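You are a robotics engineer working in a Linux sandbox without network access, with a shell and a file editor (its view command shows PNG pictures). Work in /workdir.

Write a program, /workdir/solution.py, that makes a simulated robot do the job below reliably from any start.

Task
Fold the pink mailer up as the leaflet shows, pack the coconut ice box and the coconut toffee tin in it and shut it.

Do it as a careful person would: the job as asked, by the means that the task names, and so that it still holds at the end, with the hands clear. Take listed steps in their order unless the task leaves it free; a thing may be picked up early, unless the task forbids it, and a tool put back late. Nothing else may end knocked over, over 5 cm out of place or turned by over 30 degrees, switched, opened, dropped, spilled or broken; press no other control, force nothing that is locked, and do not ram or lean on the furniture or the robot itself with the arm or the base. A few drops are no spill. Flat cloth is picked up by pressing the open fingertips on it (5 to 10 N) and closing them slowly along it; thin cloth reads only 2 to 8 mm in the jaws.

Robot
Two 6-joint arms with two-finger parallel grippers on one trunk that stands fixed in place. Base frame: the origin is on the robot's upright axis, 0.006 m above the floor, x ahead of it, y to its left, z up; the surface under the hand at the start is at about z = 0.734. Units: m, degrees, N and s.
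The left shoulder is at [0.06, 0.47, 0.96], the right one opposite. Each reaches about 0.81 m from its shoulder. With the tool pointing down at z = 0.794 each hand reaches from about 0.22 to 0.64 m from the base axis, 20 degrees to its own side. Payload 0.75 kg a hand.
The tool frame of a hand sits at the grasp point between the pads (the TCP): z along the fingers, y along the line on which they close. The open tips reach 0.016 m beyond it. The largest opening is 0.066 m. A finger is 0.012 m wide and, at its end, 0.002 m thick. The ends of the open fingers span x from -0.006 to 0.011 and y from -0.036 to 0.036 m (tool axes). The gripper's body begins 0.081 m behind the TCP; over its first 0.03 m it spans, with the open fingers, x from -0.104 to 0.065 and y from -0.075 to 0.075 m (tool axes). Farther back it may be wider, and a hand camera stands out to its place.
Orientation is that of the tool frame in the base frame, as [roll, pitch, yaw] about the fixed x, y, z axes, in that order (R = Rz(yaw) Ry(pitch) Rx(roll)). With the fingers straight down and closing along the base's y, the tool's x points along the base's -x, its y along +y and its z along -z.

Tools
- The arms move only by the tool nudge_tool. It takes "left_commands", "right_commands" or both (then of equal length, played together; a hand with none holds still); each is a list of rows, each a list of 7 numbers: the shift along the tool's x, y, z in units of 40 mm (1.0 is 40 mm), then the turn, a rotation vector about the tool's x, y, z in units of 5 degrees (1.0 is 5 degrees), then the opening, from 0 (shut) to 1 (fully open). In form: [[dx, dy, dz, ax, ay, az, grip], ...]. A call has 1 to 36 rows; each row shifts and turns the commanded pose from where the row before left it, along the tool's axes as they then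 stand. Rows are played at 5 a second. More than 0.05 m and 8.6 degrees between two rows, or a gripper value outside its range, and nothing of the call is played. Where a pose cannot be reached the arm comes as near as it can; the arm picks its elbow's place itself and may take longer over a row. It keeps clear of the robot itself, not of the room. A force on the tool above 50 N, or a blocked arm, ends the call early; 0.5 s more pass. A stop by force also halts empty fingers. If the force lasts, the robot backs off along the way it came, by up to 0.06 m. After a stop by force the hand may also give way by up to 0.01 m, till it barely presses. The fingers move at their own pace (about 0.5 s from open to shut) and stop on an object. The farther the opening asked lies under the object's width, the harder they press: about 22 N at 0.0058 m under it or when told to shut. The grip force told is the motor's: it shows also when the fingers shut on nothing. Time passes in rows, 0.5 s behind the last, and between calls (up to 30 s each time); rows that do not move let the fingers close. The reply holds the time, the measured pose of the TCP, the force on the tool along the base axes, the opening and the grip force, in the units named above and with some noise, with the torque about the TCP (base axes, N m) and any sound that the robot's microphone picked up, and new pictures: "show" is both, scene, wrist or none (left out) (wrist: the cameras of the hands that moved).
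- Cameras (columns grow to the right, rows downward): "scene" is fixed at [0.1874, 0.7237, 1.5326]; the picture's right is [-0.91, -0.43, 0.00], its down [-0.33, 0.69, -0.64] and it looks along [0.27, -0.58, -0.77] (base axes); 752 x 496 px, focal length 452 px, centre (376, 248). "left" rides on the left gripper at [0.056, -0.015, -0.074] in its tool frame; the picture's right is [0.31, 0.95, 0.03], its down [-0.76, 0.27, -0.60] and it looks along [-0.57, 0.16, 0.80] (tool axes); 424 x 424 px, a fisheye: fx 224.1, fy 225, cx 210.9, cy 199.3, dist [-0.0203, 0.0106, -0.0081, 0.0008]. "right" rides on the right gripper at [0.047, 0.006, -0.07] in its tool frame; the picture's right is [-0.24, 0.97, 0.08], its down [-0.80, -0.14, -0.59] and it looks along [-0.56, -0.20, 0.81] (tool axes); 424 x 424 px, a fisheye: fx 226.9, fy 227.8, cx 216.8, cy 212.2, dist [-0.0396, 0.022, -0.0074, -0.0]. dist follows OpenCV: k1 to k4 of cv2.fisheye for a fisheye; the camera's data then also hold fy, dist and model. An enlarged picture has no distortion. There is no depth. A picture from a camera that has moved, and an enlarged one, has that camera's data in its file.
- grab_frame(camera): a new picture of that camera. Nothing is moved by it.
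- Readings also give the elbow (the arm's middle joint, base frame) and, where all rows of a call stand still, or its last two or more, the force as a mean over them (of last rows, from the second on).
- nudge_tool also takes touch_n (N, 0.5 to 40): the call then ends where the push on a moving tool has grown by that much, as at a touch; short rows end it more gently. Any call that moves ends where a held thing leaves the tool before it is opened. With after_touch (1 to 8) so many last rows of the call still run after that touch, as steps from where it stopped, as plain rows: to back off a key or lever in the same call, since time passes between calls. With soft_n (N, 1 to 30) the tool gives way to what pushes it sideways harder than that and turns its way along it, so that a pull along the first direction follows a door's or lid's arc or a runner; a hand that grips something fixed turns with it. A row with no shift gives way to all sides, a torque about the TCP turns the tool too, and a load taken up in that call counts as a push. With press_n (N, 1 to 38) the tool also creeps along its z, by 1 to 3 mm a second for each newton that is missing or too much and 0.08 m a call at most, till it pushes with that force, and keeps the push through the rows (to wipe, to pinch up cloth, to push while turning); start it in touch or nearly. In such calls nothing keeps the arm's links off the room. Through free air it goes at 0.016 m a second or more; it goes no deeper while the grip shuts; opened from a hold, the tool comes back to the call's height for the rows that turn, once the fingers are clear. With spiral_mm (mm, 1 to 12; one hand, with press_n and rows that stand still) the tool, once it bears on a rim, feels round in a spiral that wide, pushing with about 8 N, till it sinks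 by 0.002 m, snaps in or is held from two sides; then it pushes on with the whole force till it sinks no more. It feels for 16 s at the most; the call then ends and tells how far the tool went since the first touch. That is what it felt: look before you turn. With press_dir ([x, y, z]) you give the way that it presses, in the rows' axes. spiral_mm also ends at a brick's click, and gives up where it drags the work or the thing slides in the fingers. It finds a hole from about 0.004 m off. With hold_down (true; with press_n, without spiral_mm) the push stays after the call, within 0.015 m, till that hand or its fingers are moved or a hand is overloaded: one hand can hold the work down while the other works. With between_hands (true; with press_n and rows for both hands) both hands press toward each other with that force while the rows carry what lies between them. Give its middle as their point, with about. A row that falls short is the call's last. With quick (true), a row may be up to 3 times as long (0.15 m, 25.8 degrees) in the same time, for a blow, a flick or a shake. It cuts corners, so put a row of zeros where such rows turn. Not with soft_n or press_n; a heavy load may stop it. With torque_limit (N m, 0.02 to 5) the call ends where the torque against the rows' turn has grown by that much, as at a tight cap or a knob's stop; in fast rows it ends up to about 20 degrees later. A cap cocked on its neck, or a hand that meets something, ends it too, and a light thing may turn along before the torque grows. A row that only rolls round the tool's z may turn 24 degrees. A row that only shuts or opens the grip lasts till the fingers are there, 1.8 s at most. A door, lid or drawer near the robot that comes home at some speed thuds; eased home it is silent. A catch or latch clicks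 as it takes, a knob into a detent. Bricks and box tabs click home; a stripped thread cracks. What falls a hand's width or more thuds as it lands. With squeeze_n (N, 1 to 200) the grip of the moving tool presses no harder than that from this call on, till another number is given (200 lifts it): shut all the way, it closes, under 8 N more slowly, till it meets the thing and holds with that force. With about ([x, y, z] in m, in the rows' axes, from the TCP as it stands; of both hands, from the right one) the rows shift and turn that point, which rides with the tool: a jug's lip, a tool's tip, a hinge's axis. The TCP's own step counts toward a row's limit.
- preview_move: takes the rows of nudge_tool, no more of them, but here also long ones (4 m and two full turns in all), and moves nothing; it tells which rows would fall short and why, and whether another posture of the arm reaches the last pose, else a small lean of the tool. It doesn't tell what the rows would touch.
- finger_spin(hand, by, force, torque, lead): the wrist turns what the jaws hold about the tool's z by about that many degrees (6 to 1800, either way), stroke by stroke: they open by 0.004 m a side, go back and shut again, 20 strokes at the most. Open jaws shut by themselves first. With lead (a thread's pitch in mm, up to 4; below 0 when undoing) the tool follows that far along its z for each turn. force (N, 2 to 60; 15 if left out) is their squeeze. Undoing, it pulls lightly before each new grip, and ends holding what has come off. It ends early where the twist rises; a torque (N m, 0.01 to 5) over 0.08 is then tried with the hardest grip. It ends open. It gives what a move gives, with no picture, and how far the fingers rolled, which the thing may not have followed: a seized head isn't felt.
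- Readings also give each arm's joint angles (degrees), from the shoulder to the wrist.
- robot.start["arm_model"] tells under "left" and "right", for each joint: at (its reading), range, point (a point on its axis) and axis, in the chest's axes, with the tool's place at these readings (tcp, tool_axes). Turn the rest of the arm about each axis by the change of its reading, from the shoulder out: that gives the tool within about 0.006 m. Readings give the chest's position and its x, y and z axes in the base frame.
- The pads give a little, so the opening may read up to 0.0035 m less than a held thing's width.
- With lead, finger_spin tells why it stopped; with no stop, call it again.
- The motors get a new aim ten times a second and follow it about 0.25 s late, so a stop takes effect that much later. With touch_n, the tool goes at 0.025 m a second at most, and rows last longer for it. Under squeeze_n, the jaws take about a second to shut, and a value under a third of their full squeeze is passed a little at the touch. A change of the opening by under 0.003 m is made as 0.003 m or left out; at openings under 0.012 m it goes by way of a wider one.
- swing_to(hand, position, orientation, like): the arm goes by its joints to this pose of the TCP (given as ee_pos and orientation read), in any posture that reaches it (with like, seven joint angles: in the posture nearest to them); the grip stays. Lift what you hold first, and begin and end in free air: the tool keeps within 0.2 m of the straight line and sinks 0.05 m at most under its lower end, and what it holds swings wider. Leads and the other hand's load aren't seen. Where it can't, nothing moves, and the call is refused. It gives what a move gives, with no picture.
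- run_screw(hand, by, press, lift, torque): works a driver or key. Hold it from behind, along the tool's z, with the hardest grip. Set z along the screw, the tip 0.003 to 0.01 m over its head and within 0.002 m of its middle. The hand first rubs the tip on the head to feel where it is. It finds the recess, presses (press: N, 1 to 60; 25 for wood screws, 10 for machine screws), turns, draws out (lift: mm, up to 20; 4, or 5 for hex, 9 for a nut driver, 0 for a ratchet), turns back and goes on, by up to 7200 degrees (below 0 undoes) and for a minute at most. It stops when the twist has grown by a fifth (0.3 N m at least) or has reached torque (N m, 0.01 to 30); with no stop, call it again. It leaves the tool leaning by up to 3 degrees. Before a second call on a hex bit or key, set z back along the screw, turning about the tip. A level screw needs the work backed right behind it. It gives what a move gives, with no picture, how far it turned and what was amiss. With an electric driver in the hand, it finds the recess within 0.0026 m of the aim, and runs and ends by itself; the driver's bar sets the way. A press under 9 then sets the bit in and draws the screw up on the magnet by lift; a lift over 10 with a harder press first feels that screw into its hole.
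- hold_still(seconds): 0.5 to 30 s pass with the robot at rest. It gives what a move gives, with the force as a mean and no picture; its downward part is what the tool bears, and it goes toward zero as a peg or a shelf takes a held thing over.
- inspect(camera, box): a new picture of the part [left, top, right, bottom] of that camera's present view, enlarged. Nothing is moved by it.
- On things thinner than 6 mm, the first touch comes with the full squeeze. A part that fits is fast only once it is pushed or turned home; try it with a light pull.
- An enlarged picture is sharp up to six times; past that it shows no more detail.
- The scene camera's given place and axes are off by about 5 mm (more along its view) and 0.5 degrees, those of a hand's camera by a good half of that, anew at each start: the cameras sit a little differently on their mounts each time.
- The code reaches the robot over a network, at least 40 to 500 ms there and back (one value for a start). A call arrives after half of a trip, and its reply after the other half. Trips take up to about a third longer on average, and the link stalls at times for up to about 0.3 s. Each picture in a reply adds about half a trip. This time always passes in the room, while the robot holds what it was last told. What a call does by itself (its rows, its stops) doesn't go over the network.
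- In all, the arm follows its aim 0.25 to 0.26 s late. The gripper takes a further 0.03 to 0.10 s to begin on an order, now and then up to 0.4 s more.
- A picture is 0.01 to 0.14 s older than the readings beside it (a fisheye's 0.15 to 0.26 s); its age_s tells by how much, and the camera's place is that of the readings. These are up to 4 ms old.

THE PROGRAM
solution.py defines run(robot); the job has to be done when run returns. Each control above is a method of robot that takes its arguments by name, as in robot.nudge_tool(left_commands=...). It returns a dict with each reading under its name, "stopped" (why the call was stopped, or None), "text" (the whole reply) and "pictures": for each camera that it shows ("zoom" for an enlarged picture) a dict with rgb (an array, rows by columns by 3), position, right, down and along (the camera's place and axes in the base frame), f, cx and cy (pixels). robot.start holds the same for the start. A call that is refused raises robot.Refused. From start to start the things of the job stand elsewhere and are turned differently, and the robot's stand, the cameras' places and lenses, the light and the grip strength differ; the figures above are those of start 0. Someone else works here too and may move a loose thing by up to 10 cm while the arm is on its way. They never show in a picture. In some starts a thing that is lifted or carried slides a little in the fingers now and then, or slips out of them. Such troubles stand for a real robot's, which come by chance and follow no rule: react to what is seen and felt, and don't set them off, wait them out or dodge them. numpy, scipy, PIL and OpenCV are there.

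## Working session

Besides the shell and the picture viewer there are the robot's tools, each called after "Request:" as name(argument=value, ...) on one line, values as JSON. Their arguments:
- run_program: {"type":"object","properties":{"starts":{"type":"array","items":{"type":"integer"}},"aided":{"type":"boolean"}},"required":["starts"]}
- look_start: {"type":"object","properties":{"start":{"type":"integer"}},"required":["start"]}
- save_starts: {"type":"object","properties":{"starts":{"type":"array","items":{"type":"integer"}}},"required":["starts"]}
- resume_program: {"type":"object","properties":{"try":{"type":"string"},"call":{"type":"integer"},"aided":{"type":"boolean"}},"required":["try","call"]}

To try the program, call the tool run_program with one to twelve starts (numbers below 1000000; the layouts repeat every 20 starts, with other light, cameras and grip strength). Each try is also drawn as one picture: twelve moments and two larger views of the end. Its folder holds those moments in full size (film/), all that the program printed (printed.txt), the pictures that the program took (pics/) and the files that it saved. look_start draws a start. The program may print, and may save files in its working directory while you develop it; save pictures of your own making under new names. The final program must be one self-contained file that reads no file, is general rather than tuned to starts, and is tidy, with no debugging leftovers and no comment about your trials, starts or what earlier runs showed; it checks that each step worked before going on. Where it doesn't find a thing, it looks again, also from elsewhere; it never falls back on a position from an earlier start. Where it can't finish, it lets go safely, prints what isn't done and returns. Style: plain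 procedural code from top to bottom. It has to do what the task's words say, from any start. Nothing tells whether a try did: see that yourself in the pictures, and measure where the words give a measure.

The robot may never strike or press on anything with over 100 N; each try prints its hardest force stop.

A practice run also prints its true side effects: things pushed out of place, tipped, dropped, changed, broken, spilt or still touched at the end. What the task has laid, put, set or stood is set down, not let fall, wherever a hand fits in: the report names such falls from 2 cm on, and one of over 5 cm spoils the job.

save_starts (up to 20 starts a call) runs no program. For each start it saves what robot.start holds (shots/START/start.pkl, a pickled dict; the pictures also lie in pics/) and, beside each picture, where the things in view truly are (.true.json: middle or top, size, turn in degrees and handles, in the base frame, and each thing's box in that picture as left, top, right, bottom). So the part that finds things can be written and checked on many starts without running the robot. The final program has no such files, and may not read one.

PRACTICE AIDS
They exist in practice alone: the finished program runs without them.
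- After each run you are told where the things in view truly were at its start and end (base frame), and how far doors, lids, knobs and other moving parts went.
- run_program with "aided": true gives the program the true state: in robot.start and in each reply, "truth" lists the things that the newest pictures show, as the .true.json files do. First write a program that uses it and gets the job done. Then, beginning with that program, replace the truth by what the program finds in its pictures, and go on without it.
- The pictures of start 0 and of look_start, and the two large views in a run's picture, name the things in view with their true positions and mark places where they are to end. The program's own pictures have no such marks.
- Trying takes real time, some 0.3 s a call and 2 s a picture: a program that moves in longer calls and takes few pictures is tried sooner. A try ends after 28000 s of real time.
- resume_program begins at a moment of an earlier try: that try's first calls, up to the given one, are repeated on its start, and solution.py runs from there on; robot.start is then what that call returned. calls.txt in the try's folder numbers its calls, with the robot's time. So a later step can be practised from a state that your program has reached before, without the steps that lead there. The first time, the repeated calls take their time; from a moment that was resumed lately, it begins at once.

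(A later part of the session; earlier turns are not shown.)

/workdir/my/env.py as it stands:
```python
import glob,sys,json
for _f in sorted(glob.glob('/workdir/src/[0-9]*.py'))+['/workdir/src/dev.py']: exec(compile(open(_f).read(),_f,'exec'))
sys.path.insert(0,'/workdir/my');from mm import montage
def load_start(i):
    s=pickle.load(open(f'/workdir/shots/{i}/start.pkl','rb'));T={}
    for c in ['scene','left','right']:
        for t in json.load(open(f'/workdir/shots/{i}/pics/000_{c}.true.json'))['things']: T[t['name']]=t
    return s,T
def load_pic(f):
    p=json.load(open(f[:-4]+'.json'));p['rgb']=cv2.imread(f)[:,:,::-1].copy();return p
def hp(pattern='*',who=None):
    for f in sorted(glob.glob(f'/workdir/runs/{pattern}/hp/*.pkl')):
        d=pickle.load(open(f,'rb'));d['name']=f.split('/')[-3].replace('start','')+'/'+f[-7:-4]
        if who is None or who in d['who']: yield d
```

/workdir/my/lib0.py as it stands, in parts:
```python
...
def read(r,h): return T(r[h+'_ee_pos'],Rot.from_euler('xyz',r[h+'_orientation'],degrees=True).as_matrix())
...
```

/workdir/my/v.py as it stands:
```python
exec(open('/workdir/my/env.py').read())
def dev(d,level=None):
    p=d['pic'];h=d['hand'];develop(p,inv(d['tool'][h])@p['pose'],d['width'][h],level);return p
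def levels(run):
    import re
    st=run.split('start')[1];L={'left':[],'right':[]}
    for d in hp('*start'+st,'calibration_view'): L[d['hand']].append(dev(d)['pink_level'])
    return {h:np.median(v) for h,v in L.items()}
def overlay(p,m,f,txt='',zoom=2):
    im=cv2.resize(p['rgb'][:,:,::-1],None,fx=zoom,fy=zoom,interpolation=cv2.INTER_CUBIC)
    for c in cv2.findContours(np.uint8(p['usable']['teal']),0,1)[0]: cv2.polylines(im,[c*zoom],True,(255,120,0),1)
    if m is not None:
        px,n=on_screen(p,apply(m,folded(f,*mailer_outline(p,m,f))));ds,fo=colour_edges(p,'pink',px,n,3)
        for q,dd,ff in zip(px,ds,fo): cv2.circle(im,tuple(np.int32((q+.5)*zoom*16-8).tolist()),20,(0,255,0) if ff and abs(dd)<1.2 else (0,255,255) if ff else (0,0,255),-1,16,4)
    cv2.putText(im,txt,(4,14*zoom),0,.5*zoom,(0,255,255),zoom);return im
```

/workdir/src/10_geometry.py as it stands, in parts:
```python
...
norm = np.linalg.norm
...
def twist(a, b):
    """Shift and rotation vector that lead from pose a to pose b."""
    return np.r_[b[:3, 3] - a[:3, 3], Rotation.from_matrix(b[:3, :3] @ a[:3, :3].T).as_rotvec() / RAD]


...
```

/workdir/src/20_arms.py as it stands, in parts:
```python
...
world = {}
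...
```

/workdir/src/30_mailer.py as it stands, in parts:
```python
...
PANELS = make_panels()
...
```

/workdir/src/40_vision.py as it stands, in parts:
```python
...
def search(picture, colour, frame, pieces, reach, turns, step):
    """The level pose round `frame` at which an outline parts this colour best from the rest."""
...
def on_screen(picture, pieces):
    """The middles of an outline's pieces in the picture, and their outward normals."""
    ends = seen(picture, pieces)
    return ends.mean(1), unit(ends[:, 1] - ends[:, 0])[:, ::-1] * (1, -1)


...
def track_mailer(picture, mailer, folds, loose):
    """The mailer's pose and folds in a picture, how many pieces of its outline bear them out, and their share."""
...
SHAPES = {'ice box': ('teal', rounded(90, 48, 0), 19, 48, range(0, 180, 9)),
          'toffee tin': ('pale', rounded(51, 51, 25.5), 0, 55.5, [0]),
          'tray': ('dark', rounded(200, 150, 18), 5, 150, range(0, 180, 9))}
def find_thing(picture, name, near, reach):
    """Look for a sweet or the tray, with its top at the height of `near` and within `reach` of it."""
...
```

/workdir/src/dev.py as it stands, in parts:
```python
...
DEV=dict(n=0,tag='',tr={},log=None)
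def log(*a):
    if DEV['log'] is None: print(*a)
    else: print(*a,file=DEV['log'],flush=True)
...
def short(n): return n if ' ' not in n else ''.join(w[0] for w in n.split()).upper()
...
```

Request:
run_program(starts=[86,89,90,92], aided=true)

```text
start 86: the program ran to its end; ended at 1076 s after 580 calls; force stops 0; side effects: none; picture: runs/080_start86/film.png
truly, at the start (base frame, m): pink mailer middle [0.385, 0.248, 0.748], turned -92.0 degrees; coconut ice box middle [0.538, -0.087, 0.761], turned -14.0 degrees; pink mailer inside top [0.389, 0.248, 0.75], turned -92.0 degrees; coconut toffee tin middle [0.46, -0.033, 0.76], turned 105.0 degrees; pink mailer left outer wall middle [0.389, 0.363, 0.748], turned to -0.0 degrees (shut 90.0, open 0.0); pink mailer right inner wall middle [0.377, 0.064, 0.748], turned to 0.0 degrees (shut 90.0, open 0.0); pink mailer left back ear middle [0.476, 0.35, 0.748], turned to 0.0 degrees (shut 90.0, open 0.0); pink mailer left wall top middle [0.391, 0.398, 0.748], turned to 0.0 degrees (shut 90.0, open 0.0); pink mailer left inner wall middle [0.392, 0.432, 0.748], turned to 0.0 degrees (shut 90.0, open 0.0); pink mailer back wall middle [0.473, 0.245, 0.748], turned to -0.0 degrees (shut 90.0, open 0.0); pink mailer right wall top middle [0.379, 0.099, 0.748], turned to 0.0 degrees (shut 90.0, open 0.0); pink mailer left front ear middle [0.302, 0.357, 0.748], turned to -0.0 degrees (shut 90.0, open 0.0); black sweets tray middle [0.507, -0.068, 0.753], turned -133.0 degrees; pink mailer front wall middle [0.297, 0.252, 0.748], turned to 0.0 degrees (shut 90.0, open 0.0); pink mailer right outer wall middle [0.38, 0.133, 0.748], turned to -0.0 degrees (shut 90.0, open 0.0); pink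 mailer left lid wing middle [0.563, 0.336, 0.748], turned to 0.0 degrees (shut 90.0, open 0.0)
truly, at the end (base frame, m): pink mailer middle [0.392, 0.116, 0.748], turned -83.0 degrees; coconut ice box middle [0.392, 0.153, 0.759], turned 13.0 degrees; pink mailer inside top [0.396, 0.116, 0.75], turned -83.0 degrees; coconut toffee tin middle [0.4, 0.088, 0.759], turned -22.0 degrees; pink mailer left wall top middle [0.382, 0.195, 0.811], turned to 92.1 degrees (shut 90.0, open 0.0); pink mailer left outer wall middle [0.382, 0.199, 0.78], turned to 89.6 degrees (shut 90.0, open 0.0); pink mailer left lid wing middle [0.384, 0.187, 0.786], turned to 91.5 degrees (shut 90.0, open 0.0); pink mailer left inner wall middle [0.383, 0.192, 0.78], turned to 87.2 degrees (shut 90.0, open 0.0); pink mailer lid middle [0.392, 0.116, 0.809], turned to 91.2 degrees (shut 90.0, open 0.0)
truly, parts that move: pink mailer left outer wall turns from 90 (shut) to 0 (open) degrees: -0 at the start, -0 to 90.4 on the way, 89.6 at the end; pink mailer right inner wall turns from 90 (shut) to 0 (open) degrees: 0 at the start, 0 to 110.8 on the way, 87.9 at the end; pink mailer left back ear turns from 90 (shut) to 0 (open) degrees: 0 at the start, -37.7 to 158 on the way, 89.5 at the end; pink mailer left wall top turns from 90 (shut) to 0 (open) degrees: 0 at the start, 0 to 99 on the way, 92.1 at the end; pink mailer left inner wall turns from 90 (shut) to 0 (open) degrees: 0 at the start, 0 to 111.2 on the way, 87.2 at the end; pink mailer back wall turns from 90 (shut) to 0 (open) degrees: -0 at the start, -0.2 to 148.2 on the way, 91.1 at the end; pink mailer right wall top turns from 90 (shut) to 0 (open) degrees: 0 at the start, -0.2 to 92.6 on the way, 91.4 at the end;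 pink mailer left front ear turns from 90 (shut) to 0 (open) degrees: -0 at the start, -38.2 to 163.3 on the way, 89.5 at the end
The mailer is folded, packed and shut.

start 89: the program ran to its end; ended at 1176 s after 584 calls; force stops 0; side effects: none; picture: runs/080_start89/film.png
truly, at the start (base frame, m): pink mailer middle [0.362, 0.153, 0.746], turned -83.0 degrees; coconut ice box middle [0.469, -0.195, 0.758], turned -132.0 degrees; pink mailer inside top [0.366, 0.153, 0.747], turned -83.0 degrees; coconut toffee tin middle [0.411, -0.145, 0.758], turned -154.0 degrees; pink mailer right inner wall middle [0.384, -0.03, 0.746], turned to 0.0 degrees (shut 90.0, open 0.0); black sweets tray middle [0.441, -0.159, 0.75], turned -154.0 degrees; pink mailer right wall top middle [0.38, 0.004, 0.746], turned to 0.0 degrees (shut 90.0, open 0.0); pink mailer right front ear middle [0.289, 0.038, 0.746], turned to -0.0 degrees (shut 90.0, open 0.0); pink mailer right outer wall middle [0.376, 0.038, 0.746], turned to -0.0 degrees (shut 90.0, open 0.0); pink mailer front wall middle [0.275, 0.142, 0.746], turned to 0.0 degrees (shut 90.0, open 0.0); pink mailer back wall middle [0.45, 0.163, 0.746], turned to -0.0 degrees (shut 90.0, open 0.0); pink mailer left front ear middle [0.264, 0.247, 0.746], turned to -0.0 degrees (shut 90.0, open 0.0); pink mailer left outer wall middle [0.349, 0.267, 0.746], turned to -0.0 degrees (shut 90.0, open 0.0); pink mailer right back ear middle [0.461, 0.058, 0.746], turned to 0.0 degrees (shut 90.0, open 0.0); pink mailer left wall top middle [0.345, 0.301, 0.746], turned to 0.0 degrees (shut 90.0, open 0.0); pink mailer left back ear middle [0.436, 0.267, 0.746], turned to 0.0 degrees (shut 90.0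, open 0.0)
truly, at the end (base frame, m): pink mailer middle [0.394, 0.079, 0.746], turned -85.0 degrees; coconut ice box middle [0.396, 0.115, 0.758], turned 9.0 degrees; pink mailer inside top [0.398, 0.08, 0.747], turned -85.0 degrees; coconut toffee tin middle [0.397, 0.048, 0.757], turned 113.0 degrees; pink mailer left wall top middle [0.388, 0.159, 0.809], turned to 88.7 degrees (shut 90.0, open 0.0); pink mailer left outer wall middle [0.387, 0.163, 0.778], turned to 89.6 degrees (shut 90.0, open 0.0); pink mailer left lid wing middle [0.39, 0.151, 0.783], turned to 90.9 degrees (shut 90.0, open 0.0)
truly, parts that move: pink mailer right inner wall turns from 90 (shut) to 0 (open) degrees: 0 at the start, -0.1 to 110.7 on the way, 89.9 at the end; pink mailer right wall top turns from 90 (shut) to 0 (open) degrees: 0 at the start, 0 to 89.5 on the way, 89.4 at the end; pink mailer right front ear turns from 90 (shut) to 0 (open) degrees: -0 at the start, -23.9 to 161.6 on the way, 89.5 at the end; pink mailer right outer wall turns from 90 (shut) to 0 (open) degrees: -0 at the start, -4 to 90.5 on the way, 89.6 at the end; pink mailer front wall turns from 90 (shut) to 0 (open) degrees: 0 at the start, 0 to 146.7 on the way, 89.3 at the end; pink mailer back wall turns from 90 (shut) to 0 (open) degrees: -0 at the start, -0.2 to 145.9 on the way, 91.1 at the end; pink mailer left front ear turns from 90 (shut) to 0 (open) degrees: -0 at the start, -37.1 to 163.3 on the way, 89.5 at the end; pink mailer left outer wall turns from 90 (shut) to 0 (open) degrees: -0 at the start, -0 to 90.4 on the way, 89.6 at the end
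The mailer is folded, packed and shut.

start 90: the program ran to its end; ended at 1126 s after 624 calls; force stops 0; side effects: none; picture: runs/080_start90/film.png
truly, at the start (base frame, m): pink mailer middle [0.334, 0.07, 0.745], turned -112.0 degrees; coconut ice box middle [0.259, -0.34, 0.758], turned -92.0 degrees; pink mailer inside top [0.338, 0.068, 0.747], turned -112.0 degrees; coconut toffee tin middle [0.336, -0.372, 0.758], turned 118.0 degrees; pink mailer front wall middle [0.253, 0.102, 0.745], turned to 0.0 degrees (shut 90.0, open 0.0); pink mailer right front ear middle [0.215, 0.004, 0.745], turned to -0.0 degrees (shut 90.0, open 0.0); pink mailer right outer wall middle [0.291, -0.037, 0.745], turned to -0.0 degrees (shut 90.0, open 0.0); pink mailer right wall top middle [0.278, -0.07, 0.745], turned to 0.0 degrees (shut 90.0, open 0.0); pink mailer back wall middle [0.416, 0.037, 0.745], turned to -0.0 degrees (shut 90.0, open 0.0); pink mailer right back ear middle [0.375, -0.06, 0.745], turned to 0.0 degrees (shut 90.0, open 0.0); pink mailer right inner wall middle [0.266, -0.101, 0.745], turned to 0.0 degrees (shut 90.0, open 0.0); black sweets tray middle [0.304, -0.346, 0.75], turned 64.0 degrees; pink mailer left front ear middle [0.293, 0.199, 0.745], turned to -0.0 degrees (shut 90.0, open 0.0); pink mailer left outer wall middle [0.377, 0.176, 0.745], turned to -0.0 degrees (shut 90.0, open 0.0); pink mailer left back ear middle [0.454, 0.135, 0.745], turned to 0.0 degrees (shut 90.0, open 0.0); pink mailer left wall top middle [0.39, 0.209, 0.745], turned to 0.0 degrees (shut 90.0, open 0.0)
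truly, at the end (base frame, m): pink mailer middle [0.395, 0.087, 0.745], turned -84.0 degrees; coconut ice box middle [0.396, 0.122, 0.757], turned 10.0 degrees; pink mailer inside top [0.399, 0.087, 0.747], turned -84.0 degrees; coconut toffee tin middle [0.398, 0.059, 0.757], turned -158.0 degrees; black sweets tray middle [0.303, -0.347, 0.75], turned 65.0 degrees; pink mailer left wall top middle [0.387, 0.167, 0.808], turned to 90.5 degrees (shut 90.0, open 0.0); pink mailer left outer wall middle [0.387, 0.17, 0.777], turned to 89.6 degrees (shut 90.0, open 0.0); pink mailer left lid wing middle [0.389, 0.159, 0.783], turned to 89.0 degrees (shut 90.0, open 0.0); pink mailer left inner wall middle [0.387, 0.163, 0.777], turned to 88.9 degrees (shut 90.0, open 0.0)
truly, parts that move: pink mailer front wall turns from 90 (shut) to 0 (open) degrees: 0 at the start, 0 to 147.3 on the way, 89.3 at the end; pink mailer right front ear turns from 90 (shut) to 0 (open) degrees: -0 at the start, -25.7 to 160.1 on the way, 89.5 at the end; pink mailer right outer wall turns from 90 (shut) to 0 (open) degrees: -0 at the start, -6.1 to 90.4 on the way, 89.6 at the end; pink mailer right wall top turns from 90 (shut) to 0 (open) degrees: 0 at the start, -0.1 to 98 on the way, 91.7 at the end; pink mailer back wall turns from 90 (shut) to 0 (open) degrees: -0 at the start, -0.2 to 146.6 on the way, 91.1 at the end; pink mailer right back ear turns from 90 (shut) to 0 (open) degrees: 0 at the start, -24.6 to 156.8 on the way, 89.5 at the end; pink mailer right inner wall turns from 90 (shut) to 0 (open) degrees: 0 at the start, 0 to 111.6 on the way, 87.6 at the end; pink mailer left front ear turns from 90 (shut) to 0 (open) degrees: -0 at the start, -38.5 to 160.3 on the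 way, 89.5 at the end
Trouble at "pack the coconut ice box": the ice box is no longer where it was.
Trouble at "pack the coconut ice box": the ice box is no longer where it was.
The mailer is folded, packed and shut.

start 92: the program ran to its end; ended at 1041 s after 573 calls; force stops 0; side effects: none; picture: runs/080_start92/film.png
truly, at the start (base frame, m): pink mailer middle [0.295, 0.15, 0.738], turned -97.0 degrees; coconut ice box middle [0.333, -0.259, 0.75], turned -68.0 degrees; pink mailer inside top [0.299, 0.149, 0.739], turned -97.0 degrees; coconut toffee tin middle [0.302, -0.165, 0.75], turned -114.0 degrees; black sweets tray middle [0.31, -0.231, 0.742], turned -174.0 degrees; pink mailer front wall middle [0.208, 0.161, 0.738], turned to 0.0 degrees (shut 90.0, open 0.0); pink mailer right outer wall middle [0.28, 0.036, 0.738], turned to -0.0 degrees (shut 90.0, open 0.0); pink mailer right front ear middle [0.196, 0.057, 0.738], turned to -0.0 degrees (shut 90.0, open 0.0); pink mailer right inner wall middle [0.271, -0.033, 0.738], turned to 0.0 degrees (shut 90.0, open 0.0); pink mailer back wall middle [0.383, 0.138, 0.738], turned to -0.0 degrees (shut 90.0, open 0.0); pink mailer right wall top middle [0.276, 0.001, 0.738], turned to 0.0 degrees (shut 90.0, open 0.0); pink mailer right back ear middle [0.368, 0.034, 0.738], turned to 0.0 degrees (shut 90.0, open 0.0); pink mailer left front ear middle [0.223, 0.265, 0.738], turned to -0.0 degrees (shut 90.0, open 0.0); pink mailer left outer wall middle [0.31, 0.264, 0.738], turned to -0.0 degrees (shut 90.0, open 0.0); pink mailer left back ear middle [0.395, 0.243, 0.738], turned to 0.0 degrees (shut 90.0, open 0.0); pink mailer left wall top middle [0.315, 0.298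, 0.738], turned to 0.0 degrees (shut 90.0, open 0.0)
truly, at the end (base frame, m): pink mailer middle [0.391, 0.081, 0.738], turned -85.0 degrees; coconut ice box middle [0.392, 0.113, 0.749], turned 9.0 degrees; pink mailer inside top [0.395, 0.082, 0.739], turned -85.0 degrees; coconut toffee tin middle [0.395, 0.054, 0.749], turned -59.0 degrees; pink mailer left wall top middle [0.385, 0.161, 0.801], turned to 88.4 degrees (shut 90.0, open 0.0); black sweets tray middle [0.31, -0.231, 0.742], turned -174.0 degrees; pink mailer left outer wall middle [0.385, 0.165, 0.769], turned to 89.6 degrees (shut 90.0, open 0.0); pink mailer left lid wing middle [0.387, 0.153, 0.775], turned to 91.5 degrees (shut 90.0, open 0.0)
truly, parts that move: pink mailer front wall turns from 90 (shut) to 0 (open) degrees: 0 at the start, 0 to 146.7 on the way, 89.3 at the end; pink mailer right outer wall turns from 90 (shut) to 0 (open) degrees: -0 at the start, -0.1 to 90.5 on the way, 89.6 at the end; pink mailer right front ear turns from 90 (shut) to 0 (open) degrees: -0 at the start, -24 to 160.8 on the way, 89.5 at the end; pink mailer right inner wall turns from 90 (shut) to 0 (open) degrees: 0 at the start, 0 to 110.6 on the way, 89.2 at the end; pink mailer back wall turns from 90 (shut) to 0 (open) degrees: -0 at the start, -0.2 to 146.7 on the way, 91.1 at the end; pink mailer right wall top turns from 90 (shut) to 0 (open) degrees: 0 at the start, 0 to 90.7 on the way, 90.1 at the end; pink mailer right back ear turns from 90 (shut) to 0 (open) degrees: 0 at the start, -24.8 to 155.1 on the way, 89.5 at the end; pink mailer left front ear turns from 90 (shut) to 0 (open) degrees: -0 at the start, -35.8 to 160.3 on the way, 89.5 at the end
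The mailer is folded, packed and shut.
```

```bash
cd /workdir; ./W 080; ./S 080; n=$(grep "STEP 18" runs/080_start86/log.txt | awk '{print $4}'); ./T 86 $n $((n+45)) 080 | cut -c1-160; n=$(grep -m1 "STEP 15" runs/080_start90/log.txt | awk '{print $4}'); awk '/STEP 15/,/STEP 17/' runs/080_start90/log.txt | grep "FIND\|TROUBLE\|GLANCE\|sweet\|hover" | cut -c1-170
```

```text
080 86 RW 64 52 63 153 90 v88 90 95 96 97 98 90 | LW 65 64 53 65 156 92 v100 92
080 89 RW 64 60 49 61 153 90 v100 90 93 94 95 94 90 | LW 63 61 51 62 154 91 v100 v89 91 v90 91
080 90 RW 63 59 49 60 155 87 v85 87 94 95 96 97 96 87 88 89 | LW 63 62 50 62 153 85 v83 85 88 89
080 92 RW 64 62 49 61 152 89 v89 89 92 93 94 96 95 89 | LW 64 62 50 64 156 92 v100 92
== 080_start86 ['0.89'] {'lift_ear': 3} roll 4 looks 48 2 ice 5.8 34.2 7 tin 5. -29.7  
== 080_start89 ['0.72'] {} roll 4 looks 54 11 ice 5.8 30.8 4 tin 0.3 -32.1  
== 080_start90 ['0.69'] {} roll 4 looks 48 0 ice 4.7 30. 4 tin 0.6 -28.8  
   TROUBLE 358 RuntimeError('the ice box is no longer where it was') ['pack', 'move_sweet', 'hover_over', 'check']
   TROUBLE 385 RuntimeError('the ice box is no longer where it was') ['pack', 'move_sweet', 'hover_over', 'check']
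== 080_start92 ['0.67'] {} roll 4 looks 46 0 ice 3.5 31.5 4 tin 1.1 -30.4  
  T457 @387,114,6
STEP 18 at 457 fold the right wing in
464 crease_wing r [64 -140 125] e[0 0 2] F[-5 -2 1] w50.2
466 crease_wing r [62 -106 125] e[0 2 1] F[-5 -2 2] w1.9
  T467  RW=-3
468 crease_wing r [29 -88 126] e[-1 1 0] F[-3 -2 2] w1.9
  T469  RW=64
470 crease_wing r [24 -78 126] e[0 0 0] F[3 4 -3] w22.4
  T471 @389,117,8
472 crease_wing r [-25 -122 126] e[0 2 0] F[3 3 -3] w50.6
  T473  RW=52
477 fold_wing r [100 -109 124] e[-1 1 1] F[-6 -3 2] w6.4
479 fold_wing r [50 -93 124] e[2 0 1] F[-4 -4 2] w55.4
  T480  RW=63
481 fold_wing r [49 -37 124] e[4 -3 1] F[-5 -6 2] w19.2
  T482  tuck=58 RW=153
485 fold_wing r [48 -83 124] e[-1 0 0] F[5 4 -4] w59.8
  T486  RW=90
487 fold_wing r [56 -163 144] e[1 1 0] F[5 2 -3] w59.8
492 go_and_open r [-70 -60 195] e[0 1 0] F[-1 -3 0] w65.6
STEP 19 at 494 fold the left wing in
495 release_front_wall l [-56 143 123] e[1 -1 -1] F[3 -4 -2] w65.6
500 grip_front_wall r [-56 -56 75] e[-1 0 0] F[-3 -4 2] w49.6
501 grip_front_wall r [-56 -38 45] e[1 1 1] F[-2 -3 0] w2.2
FIND 348 tray [ 299.  -349.4  754.7] in mailer [ -84.8 -396. ] turn -32 w 142.1 q 1.00
FIND 351 toffee tin [ 331.  -376.6  765.2] in mailer [ -55.5 -426. ] turn -5 w 54.6 q 1.00
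FIND 354 ice box [ 254.6 -343.6  765.2] in mailer [-128.4 -386. ] turn 82 w 51.3 q 0.98
356 673s hover_over r [-128.4 -386.    82.5] err [-0.6  1.4  1.5] F [0 1 3] w65.5 [ 45   2 136 -15  52 -33]
FIND 358 ice box None
TROUBLE 358 RuntimeError('the ice box is no longer where it was') ['pack', 'move_sweet', 'hover_over', 'check']
FIND 375 tray [ 299.3 -349.5  754.7] in mailer [ -84.2 -395.8] turn -32 w 142.1 q 1.00
FIND 378 toffee tin [ 330.7 -376.5  765.2] in mailer [ -55.5 -425.7] turn -5 w 55.2 q 1.00
FIND 381 ice box [ 254.6 -343.5  765.2] in mailer [-128.1 -385.8] turn 82 w 51.2 q 0.98
383 707s hover_over r [-128.1 -385.8   82.5] err [-0.  -0.2  1.2] F [0 0 3] w65.5 [ 45   2 136 -15  52 -32]
FIND 385 ice box None
TROUBLE 385 RuntimeError('the ice box is no longer where it was') ['pack', 'move_sweet', 'hover_over', 'check']
FIND 402 tray [ 299.2 -349.5  754.7] in mailer [ -84.8 -396.5] turn -32 w 142.0 q 1.00
FIND 405 toffee tin [ 330.9 -376.6  765.2] in mailer [ -55.7 -426.4] turn -5 w 55.0 q 1.00
FIND 408 ice box [ 254.9 -343.2  765.2] in mailer [-128.3 -386.1] turn 82 w 51.2 q 0.98
410 741s hover_over r [-128.3 -386.1   82.5] err [0.3 0.6 1.6] F [1 0 2] w65.5 [ 45   3 135 -15  53 -32]
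FIND 412 ice box [ 254.  -342.1  765.2] in mailer [-129.1 -384.9] turn 82 w 51.0 q 0.97
413 744s grip_sweet r [-129.1 -384.9   34.5] err [-0.4  0.2  0.5] F [1 1 3] w65.5 [ 46  12 137 -17  42 -28]
414 746s grip_sweet r [-129.1 -384.9   12.5] err [0.3 0.1 0.8] F [1 1 2] w65.5 [ 46  16 137 -19  38 -26]
415 748s grip_sweet r [-129.1 -384.9   12.5] err [ 0.5  0.1 -0.5] F [1 1 2] w50.5 [ 46  16 137 -19  37 -26]
416 750s grip_sweet r [-129.1 -384.9   42.5] err [-1.5  0.4 -0.8] F [ 0  0 -5] w50.5 [ 46  10 137 -16  44 -29]
417 757s move_sweet r [ -20. -150.   60.] err [-0.5 -1.6  0.2] F [-4 -5  0] w50.5 [  60   28  101  -20   41 -111]
418 760s move_sweet r [-20.  12. 110.] err [-1.6 -0.4 -1.3] F [-3 -9 -1] w50.5 [  70   50   49  -16   73 -111]
GLANCE 420 True before [0.6 1.5 0.1] after [-0.  -0.4  0.2] moved [-0.7 -1.9  0. ]
421 765s lower_sweet r [ 2.  29.  31.9] err [-0.  -1.  -2.6] F [ 4 10 -4] w50.5 [  66   52   63  -10   44 -115]
422 766s lower_sweet r [ 2.  30.  17.9] err [ 0.3 -0.  -0.4] F [-3 -7  0] w50.5 [  66   53   63  -10   42 -115]
424 770s move_sweet r [ 2.  24.8 42.9] err [ 0.8  0.4 -0.1] F [ 5  8 -2] w58.6 [  66   50   65  -10   44 -116]
425 772s move_sweet r [-20.  12. 110.] err [ 0.1  1.  -0.8] F [ 5  9 -1] w58.6 [  70   50   49  -16   72 -111]
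426 774s move_sweet r [-40. -88. 150.] err [ 1.5  0.8 -0.8] F [3 7 0] w64.4 [  67   26   84  -17   61 -111]
FIND 434 ice box [348.1  83.2 765.2] in mailer [ 4.7 30. ] turn 4 w 46.1 q 1.00
FIND 442 tray [ 298.6 -350.7  754.7] in mailer [ -85.5 -397.3] turn -32 w 142.0 q 1.00
FIND 445 toffee tin [ 330.3 -377.8  765.2] in mailer [ -56.4 -427.2] turn -5 w 54.9 q 1.00
449 807s hover_over r [ -56.4 -427.2   82.5] err [0.4 0.8 1.3] F [1 1 3] w64.4 [ 38  12 126 -29  58 141]
FIND 451 toffee tin [ 330.7 -378.   765.2] in mailer [ -56.1 -427.5] turn -5 w 56.9 q 0.97
452 810s grip_sweet r [ -56.1 -427.5   34.5] err [ 0.4 -0.1  0.4] F [1 2 2] w64.4 [ 37  20 127 -32  50 145]
453 812s grip_sweet r [ -56.1 -427.5   12.5] err [ 0.  -1.4 -0.6] F [-2 -2  2] w64.4 [ 37  24 127 -34  47 149]
454 814s grip_sweet r [ -56.1 -427.5   12.5] err [ 0.5 -0.1 -1. ] F [-2 -1  2] w53.4 [ 37  24 127 -34  47 149]
455 816s grip_sweet r [ -56.1 -427.5   42.5] err [-0.4  0.3 -1.3] F [-1  0 -4] w53.4 [ 37  19 127 -31  52 145]
457 827s move_sweet r [ -20. -150.   60.] err [-1.1 -0.7  0.6] F [-2 -4  1] w53.4 [ 65  26 107 -41  36  90]
458 830s move_sweet r [-20. -12. 110.] err [-0.8 -0.5 -0.2] F [-3 -7  0] w53.4 [ 73  42  67 -30  60  80]
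GLANCE 460 True before [0.2 1.3 0.2] after [0.  0.9 0.2] moved [-0.2 -0.4 -0. ]
461 835s lower_sweet r [  2.  -27.8  32.2] err [-0.5  0.7  1.5] F [-3 -9  0] w53.4 [ 72  58  53 -34  71  81]
462 837s lower_sweet r [  2.  -28.8  18.2] err [1.1 2.6 6.8] F [-1  1  6] w53.4 [ 72  59  53 -34  70  82]
463 841s lower_sweet r [-20. -12. 110.] err [ 0.1  0.2 -0.8] F [ 0  0 -4] w53.4 [ 73  42  67 -30  60  80]
GLANCE 465 True before [-2.  -1.1  0.2] after [-0.3  1.5  0.3] moved [1.7 2.6 0.1]
466 846s lower_sweet r [  2.  -27.8  32.2] err [-0.6  0.3  0.9] F [ -3 -10   2] w53.4 [ 72  59  51 -33  71  80]
467 847s lower_sweet r [  2.  -28.8  18.2] err [0.3 2.1 6.9] F [-1 -2  6] w53.4 [ 72  59  51 -34  71  81]
469 851s move_sweet r [  2.  -23.8  43.2] err [-0.9  0.3 -1. ] F [ 0 -1 -3] w61.5 [ 72  59  48 -33  74  79]
470 853s move_sweet r [-20. -12. 110.] err [-0.7  0.2 -0.2] F [ 0  0 -3] w61.5 [ 73  42  66 -30  60  80]
471 855s move_sweet r [ -40. -112.  150.] err [0.6 1.7 0.4] F [ 2  6 -1] w64.4 [ 70  21  95 -32  52  81]
FIND 477 toffee tin [352.7  28.7 765.2] in mailer [  0.6 -28.8] turn -6 w 54.8 q 1.00
```

```bash
cd /workdir && cat > my/t9.py <<'E'
exec(open('/workdir/my/v.py').read())
_fo=fit_outline
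def fit_outline(p,c,o,*a):
    r=_fo(p,c,o,*a);DEV['fit']=r;DEV['px']=on_screen(p,o(r[0])(r[0]))[0];DEV['px0']=on_screen(p,o(0*r[0])(0*r[0]))[0];return r
ims=[]
def vote(p,c): return cv2.cvtColor(np.uint8(127+127*p['votes'][c]),cv2.COLOR_GRAY2BGR)
for n in (358,412):
    d=pickle.load(open(f'/workdir/runs/080_start90/hp/{n}.pkl','rb'));p=dev(d,d['pic']['pink_level']);w=d['world']
    r=find_thing(p,'ice box',w['ice box']['top'],110);print(DEV['fit'][0].round(2).tolist(),DEV['fit'][2:],len(SHAPES['ice box'][1]),d['things']['coconut ice box']['size'])
    im=p['rgb'][:,:,::-1].copy()
    for q in DEV['px']: cv2.circle(im,tuple(np.int32(q).tolist()),1,(0,0,255))
    for q in DEV['px0']: cv2.circle(im,tuple(np.int32(q).tolist()),1,(0,255,255))
    ims+=[im,vote(p,'teal')]
L=[int(l.split()[1]) for l in open('/workdir/runs/080_start89/log.txt') if l.startswith('LOOK') and float(re.search(r'\] \d+ ([\d.]+) ',l).group(1))<.7];print(L)
for n in (L[0],L[-1]):
    d=pickle.load(open(f'/workdir/runs/080_start89/hp/{n:03d}.pkl','rb'));p=dev(d,d['pic']['pink_level']);w=d['world'];world.update(w)
    M,f,c,s=track_mailer(p,w['mailer'],w['folds'],[]);ims+=[overlay(p,M,f,f'{n} {s:.2f}',1),vote(p,'pink')]
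cv2.imwrite('/workdir/my/a.png',np.vstack([np.hstack(ims[i:i+4]) for i in range(0,len(ims),4)]))
E
python3 my/t9.py
```

```text
[-1.26, 0.65, 0.0, 0.0, 0.0, -3.07, 0.06, -0.2] (np.int64(47), np.float64(0.8103448275862069)) 58 [0.095, 0.051, 0.019]
[7.09, 0.9, 0.0, 0.0, 0.0, -2.89, 0.06, -0.0] (np.int64(56), np.float64(0.9655172413793104)) 58 [0.095, 0.051, 0.019]
[487, 490, 493, 496, 530, 544, 547, 550, 553, 556]
```

View /workdir/my/a.png

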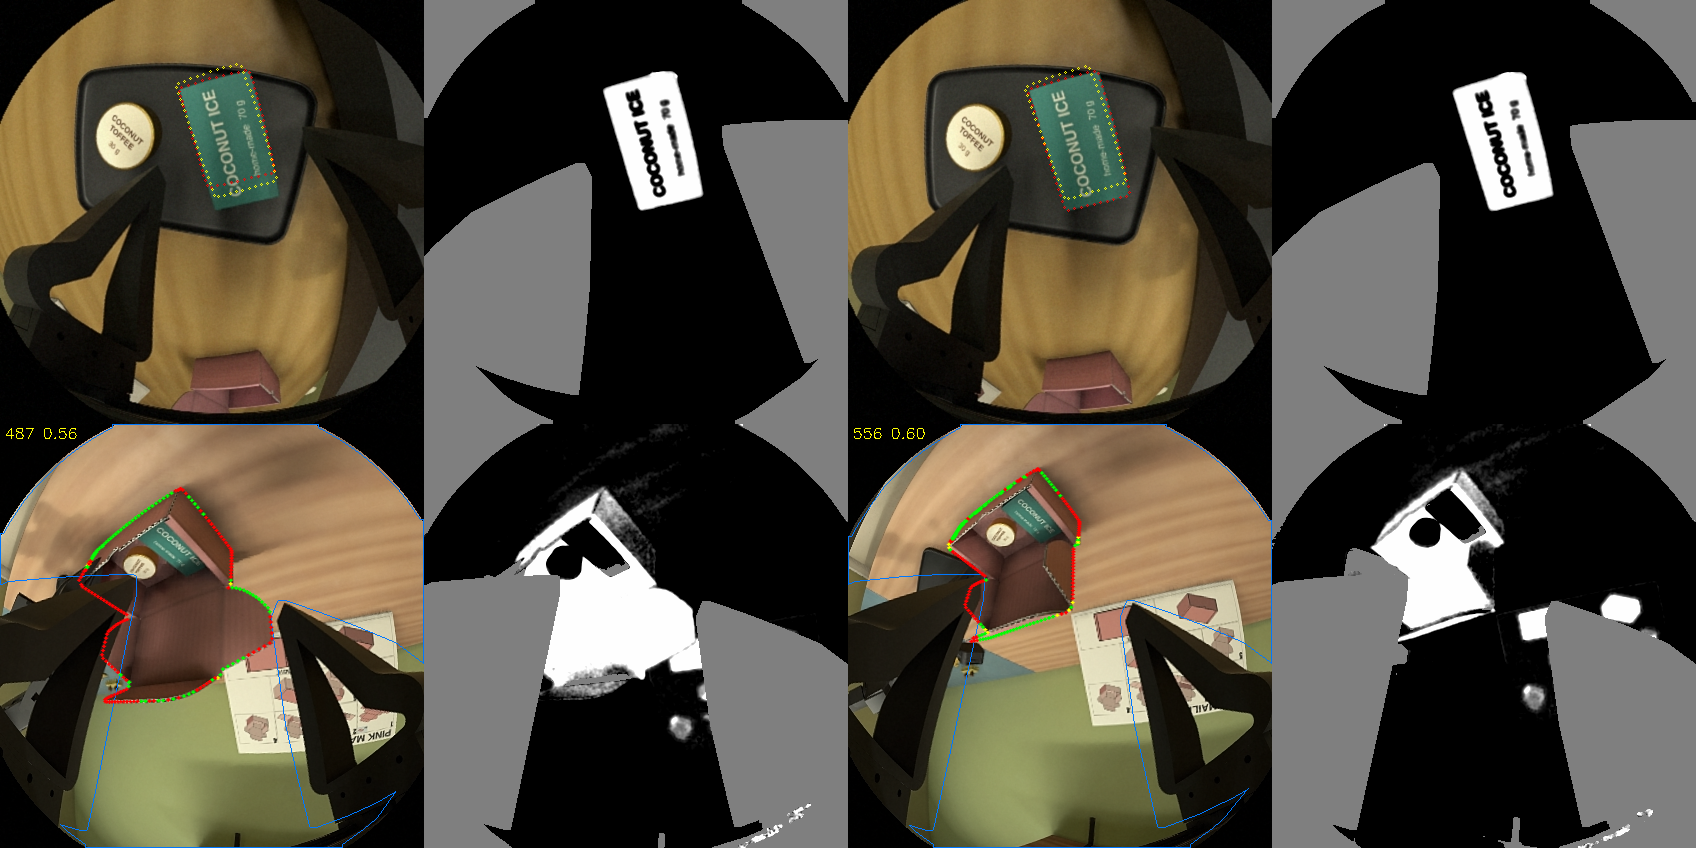

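```bash
cd /workdir; cat > my/t10.py <<'E'
exec(open('/workdir/my/v.py').read())
from multiprocessing import Pool
cv2.setNumThreads(1)
def collect():
    G={};S=set()
    for run in sorted(glob.glob('/workdir/runs/0[4-9]*_start*'))[::-1]:
        st=run.split('start')[1]
        if st in S or not os.path.exists(run+'/log.txt') or run.split('/')[-1]<'047': continue
        t=open(run+'/log.txt').read()
        if 'STEP 0' not in t or 'STEP 12' not in t: continue
        S.add(st)
        for l in t.split('\n'):
            m=re.match(r'LOOK (\d+) \[(.*?)\].* (\d+) ([\d.]+) (\w+=.*)',l)
            if not m: continue
            f=f'{run}/hp/{int(m.group(1)):03d}.pkl';h=pickle.load(open(f,'rb'))['hand']
            G.setdefault((run.split('/')[-1],h),[]).append((f,float(m.group(4)),re.findall(r'(\w+)=',m.group(5))))
    return G
if not os.path.exists('/workdir/my/looks.pkl'): pickle.dump(collect(),open('/workdir/my/looks.pkl','wb'))
G=pickle.load(open('/workdir/my/looks.pkl','rb'))
K=sorted(G,key=lambda k:np.mean(sorted(x[1] for x in G[k])[:6]))
if __name__=='__main__' and len(sys.argv)==1:
    print(len(K),[(k[0][-2:]+k[1][0],round(float(np.mean(sorted(x[1] for x in G[k])[:6])),2)) for k in K[:24]])
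    ims=[]
    for k in K[:10]:
        f=sorted(G[k],key=lambda x:x[1])[1][0];d=pickle.load(open(f,'rb'));p=dev(d,d['pic']['pink_level']);w=d['world'];world.update(w)
        M,fo,c,s=track_mailer(p,w['mailer'],w['folds'],[])
        sm=cv2.GaussianBlur(p['rgb'].astype(np.float32),(0,0),.8);r,g,b=np.log(sm+8).transpose(2,0,1)
        t=np.percentile((r-g)[(p['light']>.6)&(p['votes']['pink']<-.9)],75)
        g2=lambda a:cv2.cvtColor(np.uint8(127+127*np.clip(a,-1,1)),cv2.COLOR_GRAY2BGR)
        ims.append(cv2.resize(np.hstack([overlay(p,M,fo,f'{k[0][-2:]}{k[1][0]} {s:.2f}',1),g2(p['votes']['pink']),g2((r-g-t-.1)/.1)])[:340],None,fx=.66,fy=.66,interpolation=cv2.INTER_AREA))
    cv2.imwrite('/workdir/my/a.png',np.vstack([np.hstack(ims[i:i+2]) for i in range(0,len(ims),2)]))
E
python3 my/t10.py
```

```text
102 [('89l', 0.48), ('59l', 0.64), ('80l', 0.67), ('28l', 0.68), ('38l', 0.69), ('69r', 0.69), ('61l', 0.7), ('44l', 0.73), ('55l', 0.73), ('39r', 0.75), ('47l', 0.76), ('74l', 0.79), ('25l', 0.79), ('32l', 0.79), ('50r', 0.79), ('59r', 0.79), ('74r', 0.8), ('50l', 0.8), ('42r', 0.8), ('32r', 0.81), ('60r', 0.81), ('89r', 0.81), ('28r', 0.81), ('36l', 0.82)]
```

View /workdir/my/a.png

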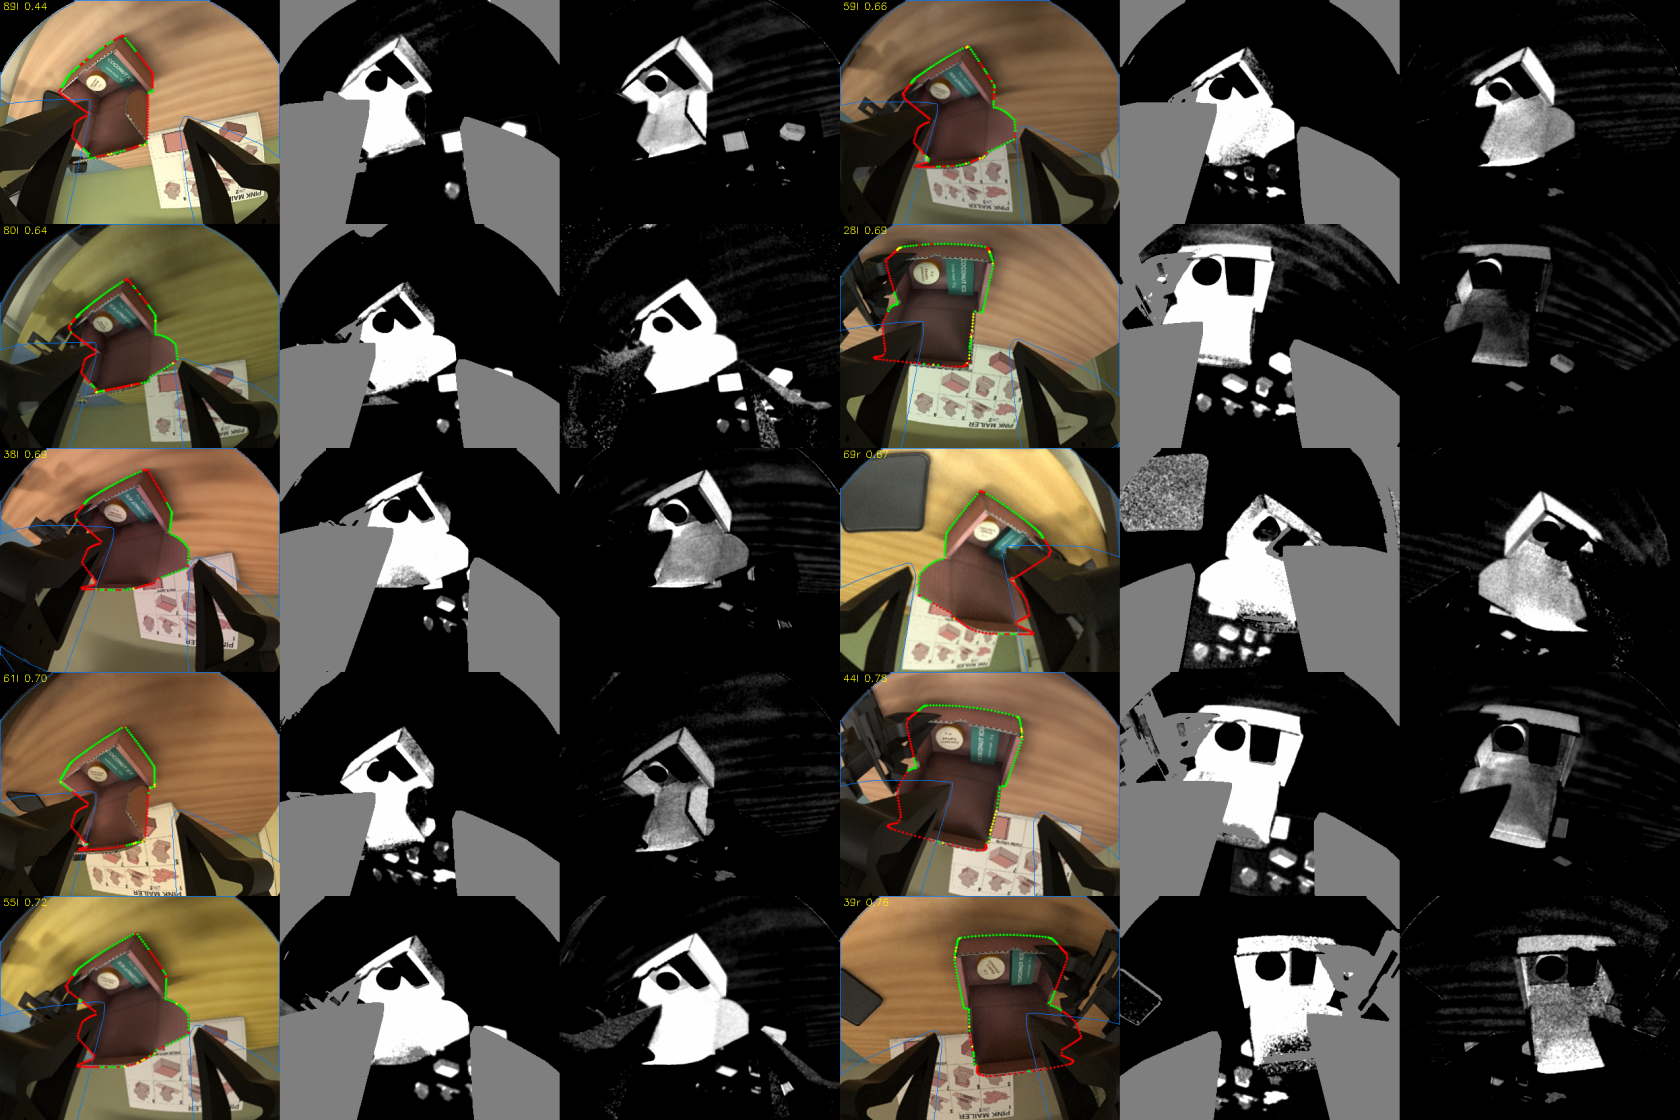

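```bash
cd /workdir && cat > my/t11.py <<'E'
exec(open('/workdir/my/t10.py').read().split("if __name__")[0])
def logs(p): return np.log(cv2.GaussianBlur(p['rgb'].astype(np.float32),(0,0),.8)+8).transpose(2,0,1)
def wood(p):
    r,g,b=logs(p);return np.percentile((r-g)[(p['light']>.6)&(p['votes']['pink']<-.9)],75)
def variant(p,k,t0):
    if k==0: return
    r,g,b=logs(p);t=t0 if k in(1,3) else wood(p);cl=p['usable']['teal']
    m=np.maximum(p['maps']['pink'],1.2*(r-g-t-.11)) if k<3 else np.logaddexp(15*p['maps']['pink'],15*1.2*(r-g-t-.11))/15-.02
    v=np.float32(np.clip(m/.06,-1,1)*cl);ov=np.float32(cl*((p['light']>.33)|(cv2.blur(v,(5,5))>0)))
    p['maps']['pink']=np.float32(m);p['votes']['pink']=v*ov;p['usable']['pink']=ov
def job(a):
    key,ks=a;T=[wood(dev(d)) for d in hp(key[0],'calibrate') if d['hand']==key[1]];t0=np.median(T);out={k:[] for k in ks};W=[]
    S=sorted(G[key],key=lambda x:x[1])
    for f,s0,names in S[:5]+S[5::3]:
        d=pickle.load(open(f,'rb'));w=d['world'];world.update(w)
        L=[k for k in PANELS if short(k) in names and (k!='back' or 'stand_wall' in d['who'] and 'front' not in names)]
        if len(L)>4: L=[]
        for k in ks:
            p=dev(d,d['pic']['pink_level']);W.append(wood(p)-t0);variant(p,k,t0)
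            M,fo,c,s=track_mailer(p,w['mailer'],w['folds'],L);e=twist(w['M0']@d['M'],M)[[0,1,5]]
            out[k].append([s,norm(e[:2]),max([abs(fo[n]-d['tr'].get(n,0)) for n in L if 'inner' not in n and 'top' not in n],default=0)])
    return key,{k:np.array(v) for k,v in out.items()},(min(W),max(W))
if __name__=='__main__':
    ks=list(map(int,sys.argv[1:]));A={k:[] for k in ks}
    for key,o,W in Pool(2).imap(job,[(k,ks) for k in K[:10]+K[20::12]]):
        print(key[0][-2:]+key[1][0],' | '.join(f'{v[:,0].min():.2f} {v[:,0].mean():.2f} e{v[:,1].mean():.1f} {v[:,1].max():.1f} f{v[:,2].max():.0f}' for v in o.values()),'%.2f %.2f'%W,flush=True)
        for k in ks: A[k].append(o[k])
    for k in ks: print(k,np.vstack(A[k]).mean(0).round(3).tolist())
E
OMP_NUM_THREADS=1 OPENBLAS_NUM_THREADS=1 timeout 570 python3 my/t11.py 0 1 2 3
```

```text
89l 0.22 0.72 e1.3 8.6 f61 | 0.80 0.92 e0.8 1.5 f63 | 0.79 0.91 e0.8 1.5 f63 | 0.66 0.92 e0.7 1.1 f63 -0.00 0.01
59l 0.60 0.80 e1.1 1.7 f55 | 0.81 0.91 e1.2 1.7 f55 | 0.82 0.91 e1.2 1.7 f55 | 0.80 0.92 e1.2 1.9 f55 0.00 0.01
80l 0.63 0.84 e1.1 2.3 f37 | 0.93 0.96 e1.0 1.7 f39 | 0.92 0.96 e1.0 1.7 f39 | 0.92 0.96 e1.0 1.7 f39 0.00 0.00
28l 0.61 0.81 e1.4 5.0 f64 | 0.72 0.85 e1.3 5.5 f64 | 0.66 0.84 e1.3 5.1 f64 | 0.70 0.90 e0.9 3.1 f64 -0.00 0.02
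38l 0.69 0.84 e0.8 1.8 f55 | 0.85 0.93 e0.9 1.6 f55 | 0.84 0.93 e0.8 1.6 f55 | 0.87 0.94 e0.8 1.5 f55 -0.01 0.01
69r 0.66 0.78 e2.2 3.0 f63 | 0.76 0.87 e2.1 3.0 f60 | 0.76 0.87 e2.1 3.0 f60 | 0.84 0.89 e2.2 2.9 f63 0.00 0.01
61l 0.63 0.84 e1.0 1.6 f64 | 0.83 0.93 e1.0 1.3 f65 | 0.83 0.93 e0.9 1.3 f65 | 0.89 0.94 e1.0 1.5 f64 0.01 0.02
44l 0.70 0.86 e1.8 3.0 f63 | 0.80 0.93 e1.7 2.7 f66 | 0.77 0.92 e1.7 2.8 f66 | 0.82 0.93 e1.6 2.6 f66 -0.00 0.01
55l 0.68 0.85 e0.9 2.1 f36 | 0.92 0.95 e0.9 2.1 f39 | 0.93 0.95 e0.9 2.1 f39 | 0.93 0.96 e0.7 1.7 f38 -0.00 0.01
39r 0.75 0.86 e0.7 1.1 f112 | 0.88 0.92 e0.7 1.1 f65 | 0.88 0.92 e0.7 1.1 f65 | 0.88 0.92 e0.6 1.0 f64 -0.01 0.00
60r 0.75 0.85 e1.7 2.7 f80 | 0.88 0.92 e1.5 2.1 f80 | 0.88 0.92 e1.5 2.1 f80 | 0.89 0.93 e1.5 2.1 f80 -0.01 -0.00
69l 0.75 0.92 e1.0 1.5 f57 | 0.78 0.93 e0.9 1.8 f57 | 0.80 0.93 e0.9 1.8 f57 | 0.81 0.94 e0.9 1.7 f57 -0.00 0.00
61r 0.82 0.89 e0.7 1.4 f64 | 0.88 0.91 e0.7 1.2 f63 | 0.88 0.92 e0.7 1.2 f63 | 0.78 0.90 e0.7 1.1 f61 0.00 0.01
27r 0.78 0.90 e2.2 6.7 f62 | 0.81 0.91 e2.0 2.5 f72 | 0.77 0.91 e2.5 7.3 f62 | 0.79 0.91 e2.5 7.3 f62 -0.00 0.01
36r 0.88 0.92 e1.1 1.9 f58 | 0.87 0.92 e1.2 2.4 f60 | 0.87 0.92 e1.2 2.4 f60 | 0.88 0.92 e1.4 2.3 f60 0.00 0.01
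40r 0.87 0.92 e1.4 2.0 f67 | 0.87 0.92 e1.5 1.9 f66 | 0.87 0.92 e1.5 1.9 f66 | 0.89 0.93 e1.5 1.9 f66 -0.01 -0.00
41r 0.87 0.93 e1.0 2.4 f62 | 0.87 0.93 e1.0 2.4 f63 | 0.87 0.93 e1.0 2.4 f63 | 0.88 0.93 e1.0 2.4 f63 -0.00 0.01
0 [0.849, 1.248, 10.335]
1 [0.919, 1.176, 9.939]
2 [0.918, 1.197, 9.859]
3 [0.928, 1.157, 9.778]
```

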